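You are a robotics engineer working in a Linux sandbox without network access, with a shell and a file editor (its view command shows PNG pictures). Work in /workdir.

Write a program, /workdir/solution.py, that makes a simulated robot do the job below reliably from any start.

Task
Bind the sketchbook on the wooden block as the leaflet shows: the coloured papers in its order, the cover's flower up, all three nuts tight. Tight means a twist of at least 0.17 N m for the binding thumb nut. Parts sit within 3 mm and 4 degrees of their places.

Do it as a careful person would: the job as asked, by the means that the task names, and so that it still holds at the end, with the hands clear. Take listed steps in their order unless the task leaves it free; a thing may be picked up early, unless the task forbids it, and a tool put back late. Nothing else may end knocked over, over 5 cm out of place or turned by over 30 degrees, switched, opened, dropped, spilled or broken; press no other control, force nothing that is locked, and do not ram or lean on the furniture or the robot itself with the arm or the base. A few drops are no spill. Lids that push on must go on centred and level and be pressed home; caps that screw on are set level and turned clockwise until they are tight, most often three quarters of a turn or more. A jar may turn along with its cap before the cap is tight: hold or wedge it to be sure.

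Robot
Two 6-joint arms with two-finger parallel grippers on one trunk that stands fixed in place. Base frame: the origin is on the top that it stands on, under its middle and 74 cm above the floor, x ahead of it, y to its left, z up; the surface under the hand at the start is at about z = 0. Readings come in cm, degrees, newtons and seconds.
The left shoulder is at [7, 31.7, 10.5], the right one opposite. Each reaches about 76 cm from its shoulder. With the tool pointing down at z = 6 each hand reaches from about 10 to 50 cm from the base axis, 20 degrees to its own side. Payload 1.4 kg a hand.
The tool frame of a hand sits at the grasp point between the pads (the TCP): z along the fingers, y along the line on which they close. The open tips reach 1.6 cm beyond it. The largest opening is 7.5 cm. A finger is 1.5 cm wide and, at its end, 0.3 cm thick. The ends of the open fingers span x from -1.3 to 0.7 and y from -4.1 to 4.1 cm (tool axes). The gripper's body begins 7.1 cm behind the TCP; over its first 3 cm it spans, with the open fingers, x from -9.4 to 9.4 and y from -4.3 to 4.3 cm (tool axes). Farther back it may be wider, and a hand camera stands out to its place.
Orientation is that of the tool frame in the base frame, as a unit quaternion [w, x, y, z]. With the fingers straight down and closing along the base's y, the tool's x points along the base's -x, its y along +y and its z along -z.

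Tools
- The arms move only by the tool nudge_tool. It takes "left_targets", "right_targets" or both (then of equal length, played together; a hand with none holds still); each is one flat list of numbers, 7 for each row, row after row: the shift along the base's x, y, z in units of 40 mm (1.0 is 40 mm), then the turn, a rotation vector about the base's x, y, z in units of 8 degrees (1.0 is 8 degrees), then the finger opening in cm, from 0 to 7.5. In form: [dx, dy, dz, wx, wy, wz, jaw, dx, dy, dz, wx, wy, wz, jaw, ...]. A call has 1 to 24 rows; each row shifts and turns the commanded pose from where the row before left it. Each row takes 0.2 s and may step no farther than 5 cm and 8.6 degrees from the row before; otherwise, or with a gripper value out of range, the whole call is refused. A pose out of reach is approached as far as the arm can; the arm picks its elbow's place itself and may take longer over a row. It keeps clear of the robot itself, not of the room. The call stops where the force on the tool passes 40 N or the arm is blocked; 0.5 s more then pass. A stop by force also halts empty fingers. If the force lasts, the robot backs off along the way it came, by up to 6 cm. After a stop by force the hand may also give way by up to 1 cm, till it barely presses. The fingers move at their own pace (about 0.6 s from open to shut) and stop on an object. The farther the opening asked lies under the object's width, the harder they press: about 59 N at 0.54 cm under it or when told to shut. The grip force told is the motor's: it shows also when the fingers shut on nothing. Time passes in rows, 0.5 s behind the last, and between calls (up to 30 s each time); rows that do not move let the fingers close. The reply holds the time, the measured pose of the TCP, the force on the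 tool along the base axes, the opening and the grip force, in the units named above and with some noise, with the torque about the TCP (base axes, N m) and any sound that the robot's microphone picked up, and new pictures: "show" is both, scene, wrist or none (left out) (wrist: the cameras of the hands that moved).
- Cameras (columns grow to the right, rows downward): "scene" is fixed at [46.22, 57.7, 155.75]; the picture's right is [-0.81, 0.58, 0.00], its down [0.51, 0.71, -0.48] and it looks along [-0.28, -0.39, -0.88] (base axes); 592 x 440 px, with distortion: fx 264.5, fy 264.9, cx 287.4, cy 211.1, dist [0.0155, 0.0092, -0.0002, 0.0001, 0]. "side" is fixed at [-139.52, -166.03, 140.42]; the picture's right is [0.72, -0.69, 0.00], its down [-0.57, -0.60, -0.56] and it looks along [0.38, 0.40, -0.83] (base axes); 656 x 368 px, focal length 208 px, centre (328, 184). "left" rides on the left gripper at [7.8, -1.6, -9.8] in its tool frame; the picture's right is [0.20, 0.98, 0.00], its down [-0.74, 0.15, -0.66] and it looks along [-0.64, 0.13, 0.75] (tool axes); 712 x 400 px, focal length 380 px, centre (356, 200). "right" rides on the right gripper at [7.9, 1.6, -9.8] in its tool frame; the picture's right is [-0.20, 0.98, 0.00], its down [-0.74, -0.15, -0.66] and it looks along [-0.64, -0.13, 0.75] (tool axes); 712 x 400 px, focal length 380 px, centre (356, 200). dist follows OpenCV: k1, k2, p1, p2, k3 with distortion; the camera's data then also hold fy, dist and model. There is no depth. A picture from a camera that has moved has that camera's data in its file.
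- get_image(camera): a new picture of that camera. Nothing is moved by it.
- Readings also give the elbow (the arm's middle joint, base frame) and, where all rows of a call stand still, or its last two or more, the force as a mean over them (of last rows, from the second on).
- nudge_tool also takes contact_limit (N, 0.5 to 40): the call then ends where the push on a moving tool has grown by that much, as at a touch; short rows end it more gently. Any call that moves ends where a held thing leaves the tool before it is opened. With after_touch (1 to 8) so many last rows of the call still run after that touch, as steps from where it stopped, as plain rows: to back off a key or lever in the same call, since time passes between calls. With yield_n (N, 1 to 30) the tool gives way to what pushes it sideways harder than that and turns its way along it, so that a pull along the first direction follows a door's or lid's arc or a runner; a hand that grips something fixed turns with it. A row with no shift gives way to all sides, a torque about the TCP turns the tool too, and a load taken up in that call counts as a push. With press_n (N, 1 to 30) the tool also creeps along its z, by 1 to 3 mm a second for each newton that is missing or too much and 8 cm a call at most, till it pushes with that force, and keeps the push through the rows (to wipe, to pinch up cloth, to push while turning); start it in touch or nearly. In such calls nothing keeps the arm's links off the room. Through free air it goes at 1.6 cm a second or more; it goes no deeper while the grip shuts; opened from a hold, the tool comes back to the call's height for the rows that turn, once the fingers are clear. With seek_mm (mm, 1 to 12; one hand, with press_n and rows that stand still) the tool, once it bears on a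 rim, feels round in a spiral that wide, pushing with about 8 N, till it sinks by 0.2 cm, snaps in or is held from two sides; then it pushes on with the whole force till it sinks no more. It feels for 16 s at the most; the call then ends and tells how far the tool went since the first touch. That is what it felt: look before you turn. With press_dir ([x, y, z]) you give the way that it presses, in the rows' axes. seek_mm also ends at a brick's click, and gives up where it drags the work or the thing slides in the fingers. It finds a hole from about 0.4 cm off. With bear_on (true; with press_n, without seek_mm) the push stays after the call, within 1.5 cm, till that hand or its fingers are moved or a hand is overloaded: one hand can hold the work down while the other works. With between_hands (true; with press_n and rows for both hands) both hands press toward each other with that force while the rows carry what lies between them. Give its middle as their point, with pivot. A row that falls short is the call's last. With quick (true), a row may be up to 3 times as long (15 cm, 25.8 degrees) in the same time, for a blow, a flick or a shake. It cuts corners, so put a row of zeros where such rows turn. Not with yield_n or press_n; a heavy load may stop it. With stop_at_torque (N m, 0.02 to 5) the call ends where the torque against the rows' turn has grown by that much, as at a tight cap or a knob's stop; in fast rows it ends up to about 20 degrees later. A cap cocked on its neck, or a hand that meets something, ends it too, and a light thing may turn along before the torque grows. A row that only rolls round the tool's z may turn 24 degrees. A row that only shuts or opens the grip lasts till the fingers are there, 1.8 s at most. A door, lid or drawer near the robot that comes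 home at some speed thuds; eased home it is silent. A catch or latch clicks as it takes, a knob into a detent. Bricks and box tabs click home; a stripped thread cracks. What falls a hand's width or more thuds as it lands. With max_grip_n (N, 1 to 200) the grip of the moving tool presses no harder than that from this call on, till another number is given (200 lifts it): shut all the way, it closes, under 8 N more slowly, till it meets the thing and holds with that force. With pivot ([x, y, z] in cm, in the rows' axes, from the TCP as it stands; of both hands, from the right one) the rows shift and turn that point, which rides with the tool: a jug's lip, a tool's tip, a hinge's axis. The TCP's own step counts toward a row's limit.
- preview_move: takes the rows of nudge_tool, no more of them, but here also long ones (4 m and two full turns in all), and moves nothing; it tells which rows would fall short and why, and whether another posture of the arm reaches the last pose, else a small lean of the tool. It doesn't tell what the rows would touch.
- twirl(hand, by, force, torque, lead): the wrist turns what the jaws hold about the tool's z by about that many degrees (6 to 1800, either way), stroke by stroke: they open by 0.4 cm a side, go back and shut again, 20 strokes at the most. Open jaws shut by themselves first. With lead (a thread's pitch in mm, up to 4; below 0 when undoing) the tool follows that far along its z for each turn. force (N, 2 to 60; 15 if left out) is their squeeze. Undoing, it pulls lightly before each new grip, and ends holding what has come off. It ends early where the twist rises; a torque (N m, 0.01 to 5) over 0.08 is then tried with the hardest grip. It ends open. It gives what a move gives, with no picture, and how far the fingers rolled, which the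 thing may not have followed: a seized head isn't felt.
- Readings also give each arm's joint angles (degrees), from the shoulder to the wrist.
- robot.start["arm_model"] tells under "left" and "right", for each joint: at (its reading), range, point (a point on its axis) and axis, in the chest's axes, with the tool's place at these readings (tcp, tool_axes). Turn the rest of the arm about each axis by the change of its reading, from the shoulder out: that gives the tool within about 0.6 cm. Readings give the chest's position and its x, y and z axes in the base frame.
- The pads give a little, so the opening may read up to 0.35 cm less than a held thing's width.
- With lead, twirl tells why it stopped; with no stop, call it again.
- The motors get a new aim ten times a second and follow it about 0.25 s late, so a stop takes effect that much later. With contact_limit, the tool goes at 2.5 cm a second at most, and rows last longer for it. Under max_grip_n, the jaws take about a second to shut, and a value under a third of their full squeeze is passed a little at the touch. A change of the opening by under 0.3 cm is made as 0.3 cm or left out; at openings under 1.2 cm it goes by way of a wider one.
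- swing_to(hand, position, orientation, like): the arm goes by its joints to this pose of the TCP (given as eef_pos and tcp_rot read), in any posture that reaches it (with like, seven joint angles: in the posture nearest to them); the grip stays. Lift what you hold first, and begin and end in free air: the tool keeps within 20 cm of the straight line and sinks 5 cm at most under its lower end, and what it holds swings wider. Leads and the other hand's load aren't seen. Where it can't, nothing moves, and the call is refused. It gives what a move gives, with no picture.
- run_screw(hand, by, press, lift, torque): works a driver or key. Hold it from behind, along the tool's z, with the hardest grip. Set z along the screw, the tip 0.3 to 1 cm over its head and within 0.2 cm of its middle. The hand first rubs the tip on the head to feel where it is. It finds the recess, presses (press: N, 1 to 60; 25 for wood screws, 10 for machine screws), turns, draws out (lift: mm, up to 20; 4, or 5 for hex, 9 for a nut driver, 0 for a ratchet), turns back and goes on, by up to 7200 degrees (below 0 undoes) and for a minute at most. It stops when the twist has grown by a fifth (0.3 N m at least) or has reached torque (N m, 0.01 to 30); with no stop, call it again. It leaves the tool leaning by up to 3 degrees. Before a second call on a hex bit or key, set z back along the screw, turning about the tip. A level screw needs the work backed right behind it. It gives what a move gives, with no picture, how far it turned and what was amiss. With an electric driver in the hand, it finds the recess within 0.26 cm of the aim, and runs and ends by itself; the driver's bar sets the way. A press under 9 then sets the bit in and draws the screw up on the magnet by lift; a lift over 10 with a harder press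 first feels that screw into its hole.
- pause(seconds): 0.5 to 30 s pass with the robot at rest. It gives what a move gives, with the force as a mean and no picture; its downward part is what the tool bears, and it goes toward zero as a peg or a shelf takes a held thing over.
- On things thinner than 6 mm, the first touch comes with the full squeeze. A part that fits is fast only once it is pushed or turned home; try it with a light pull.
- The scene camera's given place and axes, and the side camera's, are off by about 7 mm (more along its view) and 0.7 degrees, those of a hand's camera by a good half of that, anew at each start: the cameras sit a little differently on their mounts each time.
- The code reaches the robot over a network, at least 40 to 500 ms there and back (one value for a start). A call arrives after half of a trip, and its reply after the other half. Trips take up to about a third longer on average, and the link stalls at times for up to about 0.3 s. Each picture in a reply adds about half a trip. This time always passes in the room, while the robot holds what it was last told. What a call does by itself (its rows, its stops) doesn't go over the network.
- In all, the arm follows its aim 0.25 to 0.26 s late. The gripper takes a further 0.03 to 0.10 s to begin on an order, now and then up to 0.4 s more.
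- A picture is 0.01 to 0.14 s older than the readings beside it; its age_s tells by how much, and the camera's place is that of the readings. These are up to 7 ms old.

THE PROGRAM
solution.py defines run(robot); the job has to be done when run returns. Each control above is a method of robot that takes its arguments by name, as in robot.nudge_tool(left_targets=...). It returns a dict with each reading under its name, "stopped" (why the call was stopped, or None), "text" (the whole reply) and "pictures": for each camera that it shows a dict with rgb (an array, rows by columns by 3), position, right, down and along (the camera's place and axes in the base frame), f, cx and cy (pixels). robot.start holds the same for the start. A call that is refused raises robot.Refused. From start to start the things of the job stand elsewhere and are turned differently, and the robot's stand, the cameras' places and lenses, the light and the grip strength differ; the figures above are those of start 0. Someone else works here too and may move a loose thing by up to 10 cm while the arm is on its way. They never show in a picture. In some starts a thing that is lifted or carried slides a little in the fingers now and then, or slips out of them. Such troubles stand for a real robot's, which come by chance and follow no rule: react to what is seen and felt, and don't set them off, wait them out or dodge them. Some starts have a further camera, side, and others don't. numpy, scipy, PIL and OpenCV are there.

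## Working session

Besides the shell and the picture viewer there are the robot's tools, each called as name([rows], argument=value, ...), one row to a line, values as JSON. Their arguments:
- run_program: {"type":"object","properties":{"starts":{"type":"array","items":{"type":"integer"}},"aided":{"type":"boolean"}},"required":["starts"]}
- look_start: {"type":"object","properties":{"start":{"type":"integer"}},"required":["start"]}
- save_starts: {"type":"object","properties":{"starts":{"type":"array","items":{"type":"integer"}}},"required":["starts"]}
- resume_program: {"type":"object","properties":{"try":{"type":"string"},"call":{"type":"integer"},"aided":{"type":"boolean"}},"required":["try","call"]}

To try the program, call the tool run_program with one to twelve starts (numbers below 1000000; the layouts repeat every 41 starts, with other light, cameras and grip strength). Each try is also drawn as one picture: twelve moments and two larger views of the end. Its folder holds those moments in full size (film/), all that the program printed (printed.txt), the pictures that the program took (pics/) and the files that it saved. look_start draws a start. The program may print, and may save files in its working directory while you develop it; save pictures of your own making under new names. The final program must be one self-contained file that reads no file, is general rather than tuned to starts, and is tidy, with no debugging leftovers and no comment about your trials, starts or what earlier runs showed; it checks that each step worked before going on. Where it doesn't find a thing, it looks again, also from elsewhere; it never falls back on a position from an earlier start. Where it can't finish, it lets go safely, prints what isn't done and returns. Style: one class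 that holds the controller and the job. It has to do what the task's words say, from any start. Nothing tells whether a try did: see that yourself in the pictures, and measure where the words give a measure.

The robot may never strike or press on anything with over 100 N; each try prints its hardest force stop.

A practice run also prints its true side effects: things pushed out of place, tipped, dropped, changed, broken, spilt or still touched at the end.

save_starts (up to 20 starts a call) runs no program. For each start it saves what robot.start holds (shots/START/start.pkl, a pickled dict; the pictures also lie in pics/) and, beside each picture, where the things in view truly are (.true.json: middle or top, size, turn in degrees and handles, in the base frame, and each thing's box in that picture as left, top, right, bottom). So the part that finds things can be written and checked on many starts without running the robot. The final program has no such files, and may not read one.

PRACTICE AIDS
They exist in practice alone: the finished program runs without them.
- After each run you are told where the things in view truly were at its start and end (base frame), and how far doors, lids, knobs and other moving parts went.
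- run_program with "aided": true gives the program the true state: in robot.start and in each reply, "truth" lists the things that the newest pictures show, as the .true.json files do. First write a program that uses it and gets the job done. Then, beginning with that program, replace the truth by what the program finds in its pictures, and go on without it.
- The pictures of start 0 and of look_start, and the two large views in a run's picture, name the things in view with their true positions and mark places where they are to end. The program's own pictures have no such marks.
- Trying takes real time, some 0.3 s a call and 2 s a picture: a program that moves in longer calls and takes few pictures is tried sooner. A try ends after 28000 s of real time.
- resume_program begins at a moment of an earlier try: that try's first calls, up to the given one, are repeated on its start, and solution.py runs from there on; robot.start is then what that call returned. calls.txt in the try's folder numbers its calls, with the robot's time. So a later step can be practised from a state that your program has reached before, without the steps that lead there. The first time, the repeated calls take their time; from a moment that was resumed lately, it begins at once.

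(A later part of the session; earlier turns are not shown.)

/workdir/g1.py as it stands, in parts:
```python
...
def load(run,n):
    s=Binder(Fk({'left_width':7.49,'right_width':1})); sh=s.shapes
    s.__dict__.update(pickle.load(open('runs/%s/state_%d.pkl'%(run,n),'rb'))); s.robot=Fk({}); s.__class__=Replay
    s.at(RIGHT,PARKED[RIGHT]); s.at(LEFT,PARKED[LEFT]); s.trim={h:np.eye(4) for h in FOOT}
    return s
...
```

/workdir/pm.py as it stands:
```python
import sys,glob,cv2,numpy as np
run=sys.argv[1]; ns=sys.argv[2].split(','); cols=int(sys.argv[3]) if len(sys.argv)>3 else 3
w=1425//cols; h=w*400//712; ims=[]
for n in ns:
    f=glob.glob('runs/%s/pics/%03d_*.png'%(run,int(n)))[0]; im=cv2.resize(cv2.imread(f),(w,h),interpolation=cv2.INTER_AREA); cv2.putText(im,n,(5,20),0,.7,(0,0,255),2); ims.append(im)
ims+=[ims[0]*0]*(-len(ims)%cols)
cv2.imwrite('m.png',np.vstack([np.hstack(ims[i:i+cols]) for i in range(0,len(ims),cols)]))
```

```bash
cd /workdir && sed -n 640,879p src/e_job.py
```

```text
        elif LEFT not in self.held:
            self.draw_sheet(name)
        for _ in range(8):
            if RIGHT in self.held and close(np.eye(4), self.held[RIGHT][1] @ SHEET_GRASP[RIGHT], 2, 15):
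                return
            self.pass_sheet(name)
        raise self.Failed("the %s did not get into the right hand" % name)

    def watch_sheet(self, name, along, about_):
        shape = self.shapes[name] + holes(SHEET_HOLES, thickness(name))
        return self.sight_widely(self.snap(LEFT), name, spread(along, about_), spread(1, 6), 0.45, shape, 0.25)

    def thread_sheet(self, name, stack):
        """The right hand slips the sheet over the posts while the left camera watches from above."""
        self.watch_posts()
        bar, thick = self.poses["bar"], thickness(name)
        tips = carry(bar, [0, 0, POST_TOP])[2]
        drop = np.clip(tips - 1 - thick - stack, 0.2, 1.2)
        tilt = np.arcsin((1.55 - drop) / (SHEET_WIDTH / 2 + SHEET_HOLES)) / DEG
        closely = partial(self.watch_sheet, name, 0.15, 0.7)

        def over(posts, height, lean=tilt):
            return shift(0, 0, height + thick / 2 - posts[2, 3]) @ posts @ turn(y=lean) @ shift(-SHEET_HOLES, 0, 0)

        self.travel(RIGHT, self.hold_at(RIGHT, over(bar, tips + 3)), pace=2.5)
        if name in self.tumbled and not close(over(bar, tips + 3), self.inspect(RIGHT, self.snap(LEFT)), 5, 45):
            raise self.Failed("the %s is the wrong way round" % name)
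        self.align(RIGHT, over(bar, tips + 1.2), partial(self.watch_sheet, name, 0.6, 3), 0.3)
        self.align(RIGHT, over(bar, tips + 0.35), closely, 0.07)
        self.slip_in(RIGHT, over(bar, tips - 0.8), closely, [(SHEET_HOLES, 0, -thick / 2)], tips - 0.25)
        for height in np.linspace(tips - 0.8, stack + drop, int((tips - 0.8 - stack - drop) / 1.2) + 2)[1:]:
            self.line(RIGHT, self.hold_at(RIGHT, over(SEAT, height)), pace=0.3, corrections=0)
            self.note_held(RIGHT, closely())
        self.threaded.append(name)
        self.under_sheet = True
        self.let_go(RIGHT, thick + 0.7, over(SEAT, stack, 0))

    def leave_sheet(self):
        """Draws the right fingers out sideways from a sheet on the posts, and raises them."""
        for ahead in (0, 0.4, 0.8):
            inside = carry(self.tool(RIGHT), [0.7, 0, FINGERTIP])[1] + SHEET_LENGTH / 2
            with suppress(self.Short):
                self.step(RIGHT, np.array([ahead, -inside - 0.9, 0, 0, 0, 0]), pace=0.6)
                break
        else:
            raise self.Failed("the right hand did not get out from under the sheet")
        self.under_sheet = False
        self.lift(RIGHT, 4)

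    def lay_sheet(self, name):
        stack = BLOCK_TOP + sum(thickness(below) for below in ORDER[:ORDER.index(name)])
        if name not in self.threaded:
            self.fetch_sheet(name)
            self.thread_sheet(name, stack)
        if self.under_sheet:
            self.leave_sheet()
        self.park(RIGHT)
        pose, top = self.watch_sheet(name, (0.15, 0.15, 0.2), (0.5, 1.5, 0.5)), stack + thickness(name)
        if carry(pose, [SHEET_HOLES, 0, thickness(name) / 2])[2] > top + 0.5:
            self.poses[name] = pose
            self.tamp(top)
            raise self.Failed("the %s had not slid down" % name)
        del self.poses[name]
        self.poses["stack"] = shift(pose[0, 3], pose[1, 3], (BLOCK_TOP + top) / 2) @ turn(z=heading(pose))
        self.shapes["stack"] = sheet_shape(top - BLOCK_TOP)

    def tamp(self, top):
        """Pushes whatever hangs on the posts down with the shut left fingers."""
        self.jaws(LEFT, 0.3)
        for y in (-PITCH / 2, PITCH / 2):
            above = shift(GROOVE_X, y, STACK_TOP + 2.5) @ pinch(0, 10, 0)
            self.travel(LEFT, above)
            self.lift(LEFT, top - STACK_TOP - 2.7, pace=0.3, contact_limit=10)
            self.line(LEFT, above)
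        self.watch_posts()

    # The spine strip.

    def lay_strip(self):
        if "strip" not in self.threaded:
            self.thread_strip()
        fit = self.sight([self.watch_posts()], "strip", spread((0.1, 0.1, 0.15), 0.5))
        if fit.share < 0.6:
            self.threaded.remove("strip")
            self.forget("strip")
            raise self.Failed("the strip does not lie on the cover")
        self.poses["strip"] = fit.pose

    def thread_strip(self):
        if LEFT not in self.held:
            self.watch_posts()
        bar = self.poses["bar"]
        tips = carry(bar, [0, 0, POST_TOP])[2]

        def over(height):
            return shift(0, 0, height + STRIP_THICK / 2 - bar[2, 3]) @ bar @ turn(y=-4)

        closely = partial(self.watch_held, 0.1, 0.5)
        self.fetch("strip", [over(STACK_TOP), over(tips + 2)])
        self.travel(LEFT, self.hold_at(LEFT, over(tips + 2)), pace=2.5)
        self.align(LEFT, over(tips + 1), partial(self.watch_held, 0.3, 2), 0.2)
        self.align(LEFT, over(tips + 0.3), closely, 0.07)
        self.slip_in(LEFT, over(STACK_TOP + 0.2), closely, [(0, 0, -STRIP_THICK / 2)], tips - 0.25)
        self.threaded.append("strip")
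        self.let_go(LEFT, 3.2, over(STACK_TOP) @ turn(y=4))
        self.back_off(LEFT, 3)

    # The nuts.

    def start_nut(self, name, post):
        """Sets a nut on a post's tip and gives it a first turn."""
        on_tip = shift(GROOVE_X, post, BLOCK_TOP + POST_TOP + NUT_HEIGHT / 2) @ turn(z=NUT_START)
        self.fetch(name, [on_tip @ shift(0, 0, 2), on_tip @ turn(z=STROKE_END - NUT_START)])
        self.watch_posts()
        tip = carry(self.poses["bar"], [0, post, POST_TOP])
        on_tip[:3, 3] = tip + [0, 0, NUT_HEIGHT / 2]
        self.travel(LEFT, self.hold_at(LEFT, shift(0, 0, 2) @ on_tip), pace=2.5)
        self.align(LEFT, shift(0, 0, 1) @ on_tip, partial(self.watch_held, 0.15, 1), 0.2, 0)
        closely = partial(self.watch_held, 0.08, 0.3)
        self.align(LEFT, shift(0, 0, 0.4) @ on_tip, closely, 0.06, 0)
        self.slip_in(LEFT, shift(0, 0, -0.5) @ on_tip, closely, [(0, 0, -NUT_HEIGHT / 2)], tip[2] - 0.12)
        tool, self.poses[name] = self.tool(LEFT), shift(0, 0, -0.35) @ on_tip
        del self.held[LEFT]
        self.through(LEFT, [about(tip, [0, 0, 0, 0, 0, yaw * DEG]) @ tool
                            for yaw in np.linspace(0, STROKE_END - NUT_START, 14)], press_n=2, press_dir=[0, 0, -1])
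        self.jaws(LEFT, NUT_OPENING)
        fit = self.sight([self.look(LEFT)], name, spread(0.15, (2, 2, 0.01)), tries=1500, step=0.12)
        self.poses[name] = fit.pose
        rest = gap(on_tip, fit.pose)
        if fit.share < 0.55 or norm(rest[:2]) > 0.3 or rest[2] > -0.05 or norm(rest[3:5]) > 8 * DEG:
            if fit.share < 0.55:
                self.forget(name)
            raise self.Failed("the %s did not take to its post" % name)
        self.poses[name] = shift(*fit.pose[:2, 3], NUT_SEAT + 0.2)

    def on_nut(self, name, yaw):
        """The TCP's pose for turning a nut that sits on its post."""
        return shift(*self.poses[name][:3, 3]) @ turn(z=yaw) @ NUT_GRASP

    def turn_nut(self, name, start, end, **options):
        """Swings the hand about the nut's axis from one heading to another."""
        yaws = np.linspace(start, end, int(abs(end - start) / 8) + 2)
        return self.through(LEFT, [self.on_nut(name, yaw) for yaw in yaws], **options)

    def regrip(self, name, force):
        """Swings the open fingers back, high enough to clear the strip's edges, and shuts them on the nut."""
        self.jaws(LEFT, NUT_OPENING)
        yaw = heading(self.tool(LEFT) @ inverse(NUT_GRASP))
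        if norm(gap(self.tool(LEFT), self.on_nut(name, yaw))[:3]) > 2:
            yaw = 0
            self.travel(LEFT, self.on_nut(name, yaw) @ shift(0, 0, -2.5))
            fit = self.sight([self.look(LEFT)], name, spread(0.15, (2, 2, 0.01)), tries=1500, step=0.12)
            if fit.share > 0.7:
                self.poses[name][:2, 3] = fit.pose[:2, 3]
        self.line(LEFT, shift(0, 0, 0.6) @ self.on_nut(name, yaw), pace=0.6, within=0.35, corrections=1)
        self.turn_nut(name, yaw, STROKE_START)
        self.line(LEFT, self.on_nut(name, STROKE_START), pace=0.4, within=0.1, corrections=2)
        if self.jaws(LEFT, 0, max_grip_n=force) < 1.9:
            self.release_nut()
            raise self.Failed("the fingers missed the " + name)

    def release_nut(self):
        self.jaws(LEFT, NUT_OPENING)
        self.back_off(LEFT, 3)

    def run_down(self, name):
        """Turns a nut stroke by stroke until it begins to press the stack."""
        for _ in range(18):
            self.regrip(name, LOOSE[name].force)
            if not self.turn_nut(name, STROKE_START, STROKE_END, stop_at_torque=0.12):
                self.poses[name][2, 3] = NUT_SEAT + 0.05
                return self.release_nut()
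        raise self.Failed("the %s does not run down" % name)

    def tighten(self, name):
        """Turns a nut on in small steps until it is hard on its seat, well beyond the twist that is asked for."""
        for twist in (0.55, 0.55, 0.55, 0.55, 0.45, 0.35):
            self.regrip(name, 50)
            for yaw in range(STROKE_START, STROKE_END, -7):
                self.turn_nut(name, yaw, yaw - 7)
                if self.state["left_ft_torque"][2] > twist:
                    return self.release_nut()
        raise self.Failed("the %s does not come tight" % name)

    # The whole job.

    def steps(self):
        steps = [("survey", self.survey_left), ("survey", self.survey_right), ("post bar", self.seat_bar),
                 ("clearing the nuts", self.clear_nuts)]
        steps += [(name, partial(self.lay_sheet, name)) for name in ORDER] + [("spine strip", self.lay_strip)]
        for name, post in zip(NUTS, POSTS):
            steps += [(name, partial(self.start_nut, name, post)),
                      ("running down " + name, partial(self.run_down, name))]
        return steps + [("tightening " + name, partial(self.tighten, name)) for name in NUTS]

    def recover(self):
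        """Opens empty fingers and raises a hand that is close to something."""
        for hand in [LEFT] if self.under_sheet else FOOT:
            if hand not in self.held and self.opening[hand] < 0.5:
                self.jaws(hand, self.state[hand + "_width"] + 1)
            if not self.parked(hand) and self.clearance(hand, self.joints(hand)[None], load=self.held.get(hand)) < 1:
                with suppress(self.Short):
                    self.lift(hand, 3.5)

    def attempt(self, step):
        for tries_left in range(7, -1, -1):
            try:
                return step()
            except self.Failed as trouble:
                print("Trouble: %s." % trouble)
                self.recover()
                if not tries_left:
                    raise

    def withdraw(self):
        """Lowers whatever is still held on to what lies below, and takes the hands away."""
        for hand in (RIGHT, LEFT):
            with suppress(self.Failed, self.robot.Refused):
                if hand in self.held:
                    for _ in range(4):
                        self.lift(hand, -max(self.clearance(hand, self.joints(hand)[None], load=self.held[hand])[0], 0))
                    self.let_go(hand, self.state[hand + "_width"] + 1)
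                    self.back_off(hand, 4)
                elif hand == RIGHT and self.under_sheet:
                    self.leave_sheet()
                self.park(hand)

    def work(self):
        steps = self.steps()
        try:
            while steps:
                self.attempt(steps[0][1])
                del steps[0]
        except (self.Failed, self.robot.Refused) as trouble:
            print("Stopped, as %s. Not done: %s." % (trouble, ", ".join(title for title, _ in steps)))
        self.withdraw()


def run(robot):
    Binder(robot).work()
```

```bash
cd /workdir && for r in 040_start156 040_start160; do echo $r; ls runs/$r/pics/*.png | wc -l; grep -n "swing_to" runs/$r/calls.txt | wc -l; head -3 runs/$r/calls.txt | cut -c1-200; python3 - <<E
import glob,json,os
fs=sorted(glob.glob('runs/$r/pics/*_left.json'),key=lambda f:int(os.path.basename(f).split('_')[0]))
print(len(fs)); print(json.load(open(fs[5])).keys())
print([os.path.basename(f).split('_')[0] for f in fs[:14]],[os.path.basename(f).split('_')[0] for f in fs[-135:]])
E
done
```

```text
040_start156
315
0
1 1.2 s nudge_tool
2 5.6 s nudge_tool
3 5.8 s get_image
300
dict_keys(['position', 'right', 'down', 'along', 'f', 'cx', 'cy', 'age_s'])
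['000', '004', '006', '009', '011', '014', '016', '019', '021', '024', '026', '029', '031', '056'] ['717', '719', '720', '722', '724', '727', '815', '818', '829', '832', '834', '836', '837', '839', '841', '843', '845', '847', '849', '851', '854', '857', '860', '954', '957', '961', '966', '971', '973', '975', '977', '979', '981', '983', '986', '989', '991', '993', '995', '998', '1002', '1004', '1007', '1009', '1011', '1013', '1015', '1017', '1020', '1023', '1025', '1032', '1038', '1049', '1052', '1055', '1057', '1059', '1061', '1063', '1066', '1068', '1072', '1075', '1077', '1079', '1081', '1085', '1088', '1091', '1093', '1095', '1097', '1099', '1102', '1105', '1108', '1111', '1113', '1115', '1117', '1120', '1123', '1125', '1127', '1129', '1131', '1134', '1136', '1140', '1143', '1145', '1147', '1149', '1153', '1156', '1159', '1161', '1163', '1165', '1167', '1170', '1173', '1176', '1179', '1181', '1183', '1185', '1188', '1191', '1193', '1195', '1197', '1199', '1201', '1204', '1206', '1210', '1213', '1215', '1217', '1219', '1223', '1225', '1227', '1229', '1231', '1233', '1236', '1238', '1241', '1244', '1246', '1249', '1251']
040_start160
311
0
1 1.3 s nudge_tool
2 5.7 s nudge_tool
3 6.0 s get_image
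294
dict_keys(['position', 'right', 'down', 'along', 'f', 'cx', 'cy', 'age_s'])
['000', '004', '006', '009', '011', '014', '016', '019', '021', '024', '027', '029', '032', '057'] ['713', '715', '718', '724', '729', '732', '742', '745', '747', '749', '751', '752', '754', '756', '758', '760', '762', '764', '767', '770', '864', '866', '874', '877', '879', '880', '882', '884', '887', '987', '989', '991', '993', '995', '998', '1000', '1002', '1005', '1007', '1009', '1011', '1015', '1017', '1019', '1022', '1025', '1027', '1029', '1031', '1033', '1035', '1037', '1040', '1043', '1045', '1050', '1053', '1055', '1057', '1059', '1061', '1063', '1065', '1068', '1070', '1073', '1075', '1079', '1081', '1083', '1086', '1089', '1091', '1093', '1095', '1098', '1101', '1103', '1105', '1107', '1109', '1113', '1115', '1117', '1119', '1121', '1124', '1126', '1128', '1130', '1132', '1134', '1136', '1139', '1142', '1145', '1147', '1149', '1153', '1155', '1157', '1159', '1161', '1163', '1165', '1168', '1171', '1173', '1175', '1178', '1180', '1182', '1184', '1186', '1188', '1192', '1195', '1197', '1199', '1201', '1203', '1206', '1208', '1211', '1213', '1216', '1219', '1222', '1225', '1228', '1230', '1232', '1234', '1236', '1238']
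```

```bash
cd /workdir && python3 pm.py 040_start156 4,6,9,11,14,16,19,21,24,26,29,31,954,957,961,966,971,973,975,977 4 && cp m.png m156.png && python3 pm.py 040_start160 4,6,9,11,14,16,19,21,24,27,29,32,987,989,991,993,995,998,1000,1002 4 && cp m.png m160.png
```

```text
(no output)
```

View /workdir/m156.png

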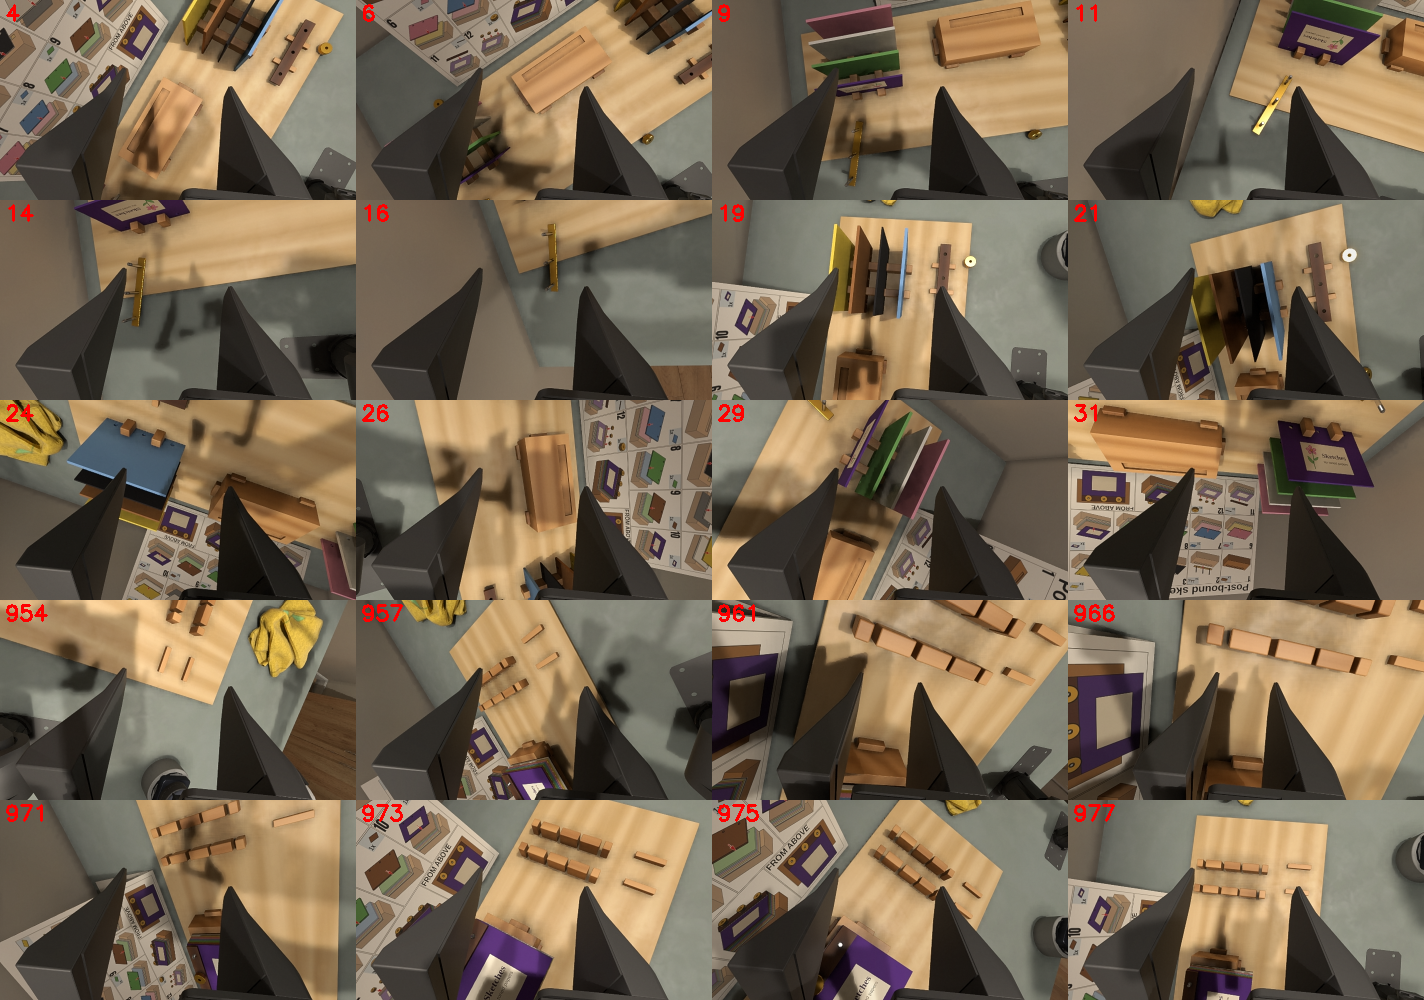

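View /workdir/m160.png

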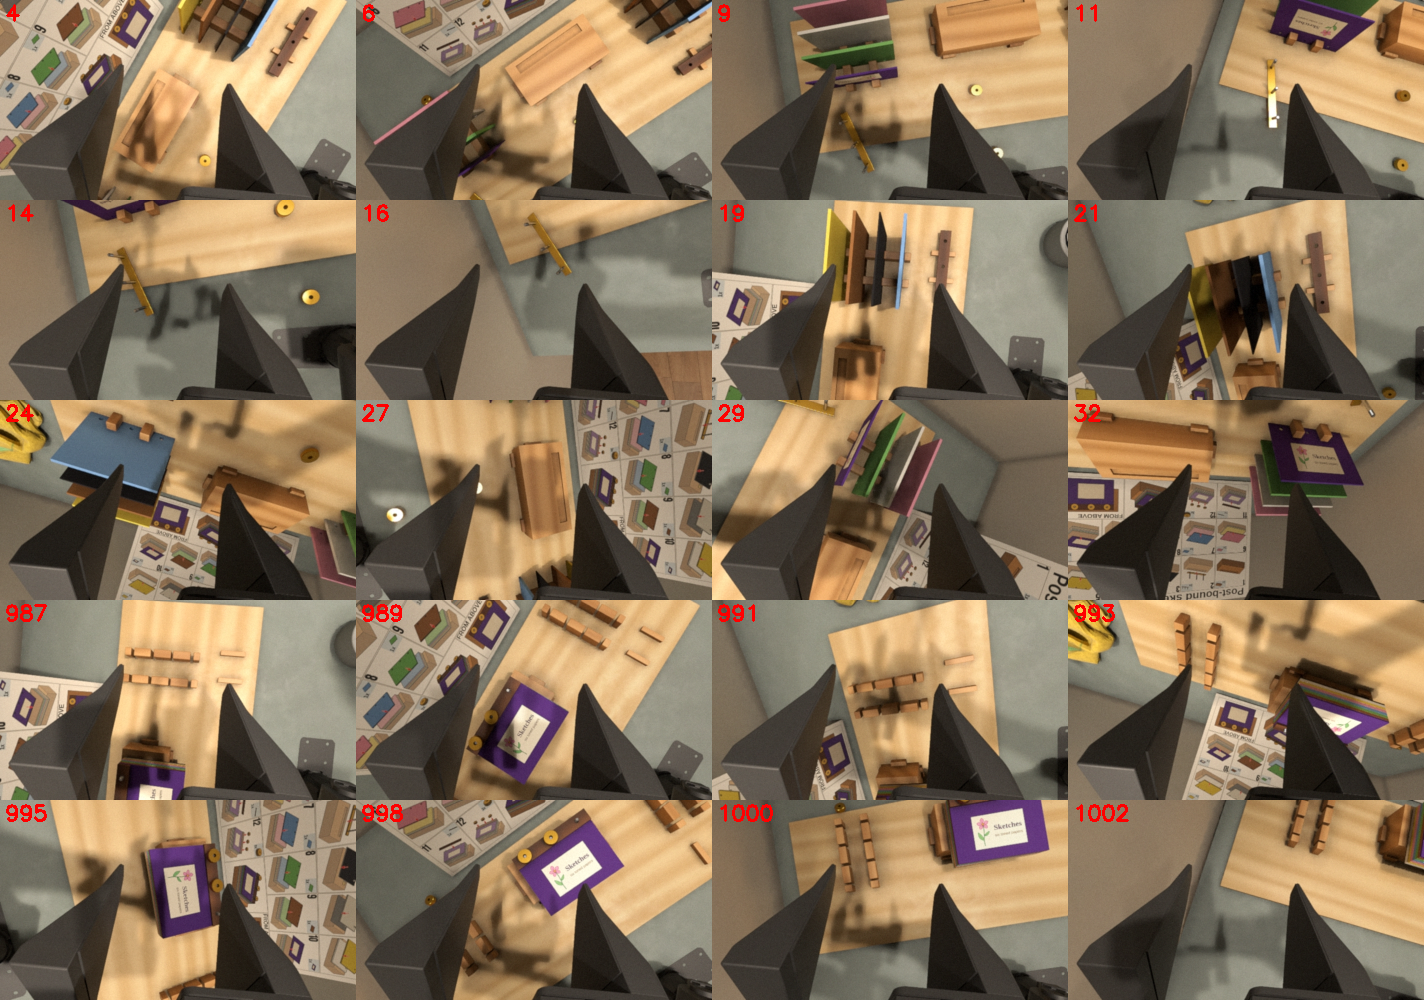

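```bash
cd /workdir && python3 - <<'E'
import glob,os,re,json,collections
lay=collections.defaultdict(list)
for d in sorted(glob.glob('runs/*_start*')):
    b=os.path.basename(d); n=int(b.split('start')[1]); 
    try: c=len(open(d+'/calls.txt').read().splitlines())
    except: c=0
    p=open(d+'/printed.txt').read() if os.path.exists(d+'/printed.txt') else ''
    lay[n%41].append('%s:%d%s'%(b.replace('_start','/'),c,'S' if 'Stopped' in p else ''))
for k in range(41): print(k,' '.join(x for x in lay[k] if int(x.split(':')[1].rstrip('S'))>700), '| short', len([x for x in lay[k] if int(x.split(':')[1].rstrip('S'))<=700]))
print(sorted(int(x) for x in os.listdir('shots')))
E
cat q12.py; cat devrun.py; cat loose_stub.py
```

```text
0 023/82:707 030/123:1063 040/164:1002 | short 4
1 030/124:970 | short 3
2 019/84:990 030/125:1002 | short 12
3 019/85:909 030/126:1017 | short 2
4 030/127:995 | short 3
5 019/87:959 031/128:1130 | short 6
6 019/88:942 031/129:974 | short 2
7 031/130:968 | short 3
8 019/90:825S 031/131:988 | short 4
9 031/132:978 | short 3
10 031/133:743S 034/133:811 | short 9
11 019/93:922 031/134:949 | short 2
12 022/94:1089 031/135:964 | short 3
13 028/95:972 031/136:1008 | short 4
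14 030/96:911 | short 5
15 022/97:1023 031/138:1033 | short 1
16 022/98:910 031/139:1085 | short 0
17 022/99:917 031/140:1052 | short 2
18 022/100:974 028/100:1008 035/141:1090 | short 2
19 022/101:905 035/142:1113 | short 0
20 028/102:1052 035/143:1103 | short 3
21 016/62:962S 022/103:984 035/144:1131 037/144:965 039/144:1164 | short 1
22 022/104:959 035/145:1112 | short 1
23 022/105:866 035/146:2061S | short 0
24 025/106:966 028/106:1001 | short 3
25 028/107:940 035/148:1038 | short 2
26 025/108:964 035/149:868S 036/149:1975 | short 0
27 025/109:900 035/150:1098 037/150:826 | short 0
28 028/110:1029 035/151:1089 | short 4
29 030/111:1003 035/152:1049 | short 3
30 028/112:960 040/153:1144 | short 1
31 025/113:907 040/154:1054 | short 2
32 025/114:940 040/155:1043 | short 0
33 016/74:1386S 025/115:951S 028/115:1077 030/115:1033 040/156:1184S | short 1
34 025/116:899 040/157:1018 | short 0
35 028/117:977 040/158:1110 | short 1
36 030/118:1030 040/159:1104 | short 0
37 030/119:1082 040/160:1170S | short 0
38 030/120:982 040/161:1025 | short 2
39 030/121:1053 040/162:1051 | short 0
40 028/122:1093 040/163:1109 | short 1
[0, 1, 2, 3, 4, 5, 6, 7, 8, 9, 10, 11, 12, 13, 14, 15, 16, 17, 18, 19, 20, 21, 22, 23, 24, 25, 26, 27, 28, 29, 30, 31, 32, 33, 34, 35, 36, 37, 38, 39, 40, 41, 42, 43]
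from rp import *
class R(Replay):
    def sight_nut(s,views,name,*a,**k):
        f=super().sight_nut(views,name,*a,**k); s.F.append((f,len(views),max(abs(slant(v,f.pose)-90) for v in views))); return f
for run in sys.argv[1:]:
    s=R(Fk({'left_width':7.49,'right_width':1})); s.run=run; s.F=[]
    s.at(RIGHT,[0,25,73,82,0,0]); s.opening[RIGHT]=7.5
    ns=sorted(int(os.path.basename(p).split('_')[0]) for p in glob.glob('runs/%s/pics/*_left.png'%run))
    V=[s.see(n,quiet=True) for n in [k for k in ns if k][:12]]
    t=time.time(); s.detect(['bar'],V); s.detect(NUTS,V); out=[]; seen=[]
    for f,k,sl in sorted(s.F,key=lambda f:-f[0].share):
        if f.share>.66 and f.matched>20*min(k,3) and all(norm(f.pose[:3,3]-p)>1.5 for p in seen):
            seen.append(f.pose[:3,3]); out.append('%.2f/%d/%dv(%.0f %.0f %.1f t%.0f s%.0f)'%(f.share,f.matched,k,*f.pose[:3,3],np.degrees(np.arccos(f.pose[2,2])),sl))
    print(run[4:],s.poses['bar'][:3,3].round(1) if 'bar' in s.poses else None,'%.0fs'%(time.time()-t),[int(np.degrees(np.arccos(s.poses[n][2,2]))) for n in NUTS if n in s.poses],' '.join(out[:5]),flush=True)
import sys,pickle,time,os,traceback
from devtools import *
def gs(g): return '(%.1f %.1f a%.0f f%d)'%(g[0,3],g[1,3],np.degrees(np.arctan2(g[1,2],g[0,2])),g[2,1]<0)
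class Abort(Exception): pass
class Proxy:
    cap=2800
    def __init__(s,robot,n=0):
        s.r=robot; s.start=robot.start; s.Refused=robot.Refused; s.n=n; s.truth={}; s.f=open('dev.log','w'); s.upd(robot.start); s.t=0
    def upd(s,r):
        if r.get('truth'): s.last=r['truth']
    def log(s,*a): print('%3d'%s.n,*a,file=s.f,flush=True)
    def __getattr__(s,k):
        fn=getattr(s.r,k)
        def call(**kw):
            try: r=fn(**kw)
            except Exception as e: s.log('REFUSED',k,e); raise
            s.n+=k!='preview_move'; s.upd(r); s.t=r.get('t',s.t)
            extra=[l for l in r.get('text','').split('\n') if l and not l.startswith(('t:','left_','right_','chest','head','stops so far','stopped in','left joints allow','right joints allow'))] if k not in('get_image','preview_move') else []
            if r.get('stopped') or extra: s.log('  !!',k,r.get('stopped'),extra)
            if s.t>getattr(s,'cap',2300): raise Abort('time')
            return r
        return call
class Dev(Binder):
    def log(s,*a): s.robot.log(*a)
    def tr(s,name):
        key={'bar':'post bar','strip':'spine strip','block':'binding block'}.get(name,'binding thumb nut' if 'nut' in name else name+' block' if 'paper' in name else name)
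        return [t for t in getattr(s.robot,'last',[]) if t['name']==key]
    def B(s):
        if not hasattr(s,'_B'): t=s.tr('block')[0]['centre']; s._B=np.array([t[0],t[1],0])
        return s._B
    def trs(s,name):
        try: return ' truth '+' '.join('%s y%.0f t%.0f'%(np.array(t['centre'])-s.B(),t['yaw'],t['tilt']) for t in s.tr(name)) if s.tr(name) else ''
        except Exception: return ''
    def snap(s,hand):
        v=super().snap(hand); v.n=s.robot.n; s.keep(v); return v
    def keep(s,v):
        os.makedirs('views',exist_ok=True)
        pickle.dump(dict(view={k:x for k,x in vars(v).items() if k not in('image','distances','rgb','free')},poses={n:s.pose_of(n) for n in list(s.poses)+[h[0] for h in s.held.values()]},model=s.model[v.hand],truth=getattr(s.robot,'last',None),free=np.packbits(v.free)),open('views/%04d.pkl'%v.n,'wb'))
    def locate(s,v):
        c=v.camera; f=super().locate(v); s.log('locate',v.hand,'%.2f %d'%(f.share,f.matched),'' if v.located else 'NO',f6(gap(c,v.camera))); s.keep(v); return f
    def sight(s,views,name,doubt,shape=None,expected=None,**kw):
        if getattr(s,'quiet',0): return super().sight(views,name,doubt,shape,expected,**kw)
        e=s.pose_of(name) if expected is None else expected; f=super().sight(views,name,doubt,shape,expected,**kw); v=views[-1]
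        s.log('sight',name,'%.2f %d'%(f.share,f.matched),'at',f6(gap(np.eye(4),f.pose)),'d',f6(gap(e,f.pose))+s.trs(name)); s.keep(v)
        os.makedirs('ov',exist_ok=True); im=overlay(v,shape or s.shapes[name],f.pose,s.scene([name]),s=2,step=.3); cv2.imwrite('ov/%04d_%s.jpg'%(v.n,name.replace(' ','_')),im); return f
    def detect(s,names,views):
        s.quiet=1; t=time.process_time(); super().detect(names,views); s.quiet=0
        s.log('detect',len(views),'%.0fs'%(time.process_time()-t),[(n,f6(gap(np.eye(4),s.poses[n])) if n in s.poses else None) for n in names],s.trs(names[0]))
    def detect_fallen(s,name,views):
        s.quiet=1; t=time.process_time(); super().detect_fallen(name,views); s.quiet=0
        s.log('detect',name,len(views),'%.0fs'%(time.process_time()-t),f6(gap(np.eye(4),s.poses[name])) if name in s.poses else None,s.trs(name))
    def choose_pinch(s,name):
        r=super().choose_pinch(name); s.log('PINCH',*((r[0],gs(r[1]),'pitch %.0f'%(norm(gap(r[1],r[2])[3:])/DEG)) if r else [None])); return r
    def plan_pass(s,name,giver):
        r=super().plan_pass(name,giver); s.log('PASS',giver,gs(inverse(s.held[giver][1])),'to',gs(r[1]),'at',f6(gap(np.eye(4),r[0]))); return r
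    def meets_itself(s,j,o):
        r=super().meets_itself(j,o); r and s.log('MEETS',j[0].round()); return r
    def shove(s,n):
        t=time.process_time(); s.log('SHOVE',n); r=super().shove(n); s.log('SHOVED',r,'%.0fs'%(time.process_time()-t)); return r
    def follow_board(s,*a):
        r=super().follow_board(*a); r and s.log('BOARD MOVED'); return r
    def attempt(s,step):
        def logged():
            try: return step()
            except s.Failed as e:
                s.log('TROUBLE',e); s.nt=getattr(s,'nt',0)+1
                if s.nt>9: raise Abort('troubles')
                raise
        super().attempt(logged); s.mark(getattr(step,'args',[getattr(step,'__name__','')])[0])
    def through(s,h,P,*a,**k):
        r=super().through(h,P,*a,**k); s.log(' through',h,len(P),'err',f6(gap(P[-1],s.tool(h))),s.stat(h),'g',s.state[h+'_gripper_force']); return r
    def stat(s,h): return 'F%s T%s w%.2f'%(np.round(s.state[h+'_contact_force'],0),np.array(s.state[h+'_ft_torque']),s.state[h+'_width'])
    def line(s,h,pose,*a,**k):
        s.inl=1; r=super().line(h,pose,*a,**k); s.inl=0; s.log(' line',h,pose[:3,3],'err',f6(gap(pose,s.tool(h))),s.stat(h),'room %.0f'%joint_room(s.joints(h))); return r
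    def step(s,h,c,*a,**k):
        t=s.tool(h); r=super().step(h,c,*a,**k)
        if not getattr(s,'inl',0): s.log(' step',h,f6(c),'went',f6(gap(t,s.tool(h))),s.stat(h))
        return r
    def route(s,h,g,*a,**k):
        t=time.time(); r=super().route(h,g,*a,**k); s.log(' route',h,len(r)-2,'vias to',g.round(),'%.1fs'%(time.time()-t)); return r
    def jaws(s,h,o,**k):
        r=super().jaws(h,o,**k); s.log(' jaws',h,o,s.stat(h),'g',s.state[h+'_gripper_force']); return r
    def mark(s,tag):
        s.log('MARK',tag,'t',s.robot.t)
        pickle.dump({k:v for k,v in vars(s).items() if k!='robot'},open('state_%d.pkl'%s.robot.n,'wb'))
    @classmethod
    def resume(c,robot,run,n):
        s=c.__new__(c); s.__dict__.update(pickle.load(open('/workdir/runs/%s/state_%d.pkl'%(run,n),'rb'))); s.robot=Proxy(robot,n)
        for k,x in (('misses',Counter()),('under_sheet',False),('tumbled',set())): s.__dict__.setdefault(k,x)
        if 'left_eef_pos' in robot.start: s.state=robot.start
        return s
def which(robot):
    """the 019 run with this layout"""
    import json
    for r in (82,83,84,85,87,88,89,90,91,92,93):
        if json.load(open('/workdir/runs/019_start%d/pics/000_left.json'%r))['position']==[round(float(x),2) for x in robot.start['pictures']['left']['position']]: return r
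def after_survey(cls,robot):
    r=which(robot); s=cls.resume(robot,'019_start%d'%r,39); s.robot.n=0; s.start=r
    s.state=robot.start; s.opening={h:WIDEST for h in FOOT}
    with suppress(s.Short): s.lift(LEFT,4,pace=1.5)
    with suppress(s.Short): s.step(RIGHT,np.array([-2.0,0,3.0,0,0,0]))
    s.swing(LEFT,PARKED[LEFT]); s.swing(RIGHT,PARKED[RIGHT]); s.robot.get_image(camera='scene'); s.B()
    return s
import sys; sys.path.insert(0,'/workdir')
from devrun import *
class T(Dev):
    def drop_on_way(s,goal,rnd,least=.05,most=.7,pace=2.5):
        """dev only: lets go of the held thing somewhere on the way"""
        c=s.route(LEFT,goal,2.0); steps=[]
        for a,b in zip(c,c[1:]):
            fine=link_frames(np.linspace(a,b,21))[:,6]; mv=gap(fine[:-1],fine[1:])
            n=int(20*max(norm(mv[:,:3],axis=1).max()/pace,norm(mv[:,3:],axis=1).max()/DEG/(2*pace)))+1
            t=link_frames(np.linspace(a,b,n+1))[:,6]; steps+=list(gap(t[:-1],t[1:]))
        k=int(rnd.uniform(least,most)*len(steps)); s.play(LEFT,steps[:max(k-3,0)]); name=s.held[LEFT][0]
        s.opening[LEFT]=s.state['left_width']+1.2
        r=s.targets(LEFT,steps[max(k-3,0):k]+[np.zeros(6)][:k==0],0)['left_targets']+s.targets(LEFT,steps[k:k+3],s.opening[LEFT])['left_targets']
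        s.state=s.robot.nudge_tool(left_targets=r); s.log('DROPPED',name,'at',s.pose_of(name)[:3,3]); s.lose(LEFT)
    def trial(s,name,goals,to,rnd,drop=True,**k):
        s.nt=7
        try:
            s.attempt(partial(s.fetch,name,goals)); s.look(LEFT); s.log('HELD',name,f6(gap(np.eye(4),s.pose_of(name))),s.trs(name))
            if drop: s.drop_on_way(s.solve(LEFT,to()),rnd,**k)
            return True
        except (s.Failed,Abort) as e:
            if str(e)=='time': raise
            s.log('GAVE UP',name,e); print('gave up',name,e)
            if LEFT in s.held: s.withdraw()
def run(robot):
    rnd=np.random.default_rng(int(robot.start['pictures']['left']['rgb'].sum())%99991 if 'left' in robot.start.get('pictures',{}) else 5)
    on_tip=shift(GROOVE_X,0,BLOCK_TOP+POST_TOP+NUT_HEIGHT/2)@turn(z=NUT_START); ng=[on_tip@shift(0,0,2),on_tip@turn(z=STROKE_END-NUT_START)]
    try:
        if robot.start['t']>100:
            s=T.resume(robot,'037_start144',723); s.robot.cap=robot.start['t']+750; s.shapes['strip']=STRIP; s.state=robot.pause(seconds=0.5); s.robot.n+=1
            g=[shift(2.7,0,z)@turn(y=-4) for z in (9.75,12.8)]
            for k in range(5):
                if not s.trial('strip',g,lambda:s.hold_at(LEFT,g[1]),rnd,k<4,most=.55): break
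            else: s.nt=6; s.attempt(s.lay_strip)
        else:
            s=T(Proxy(robot)); s.robot.cap=800; s.attempt(s.survey_left); s.attempt(s.survey_right)
            g=[SEAT,shift(0,0,3)@SEAT]
            for k in range(3):
                if not s.trial('bar',g,lambda:s.hold_at(LEFT,g[1]),rnd,k<2,least=.25,most=.65): break
            else: s.nt=6; s.attempt(s.seat_bar)
        for name in NUTS:
            if name in s.poses:
                for k in range(4):
                    if not s.trial(name,ng,lambda:WATCH@inverse(MOUNT[LEFT]),rnd,k<3,least=.2): break
                else: s.put_down()
    except Exception: traceback.print_exc(limit=-3,file=sys.stdout)
```

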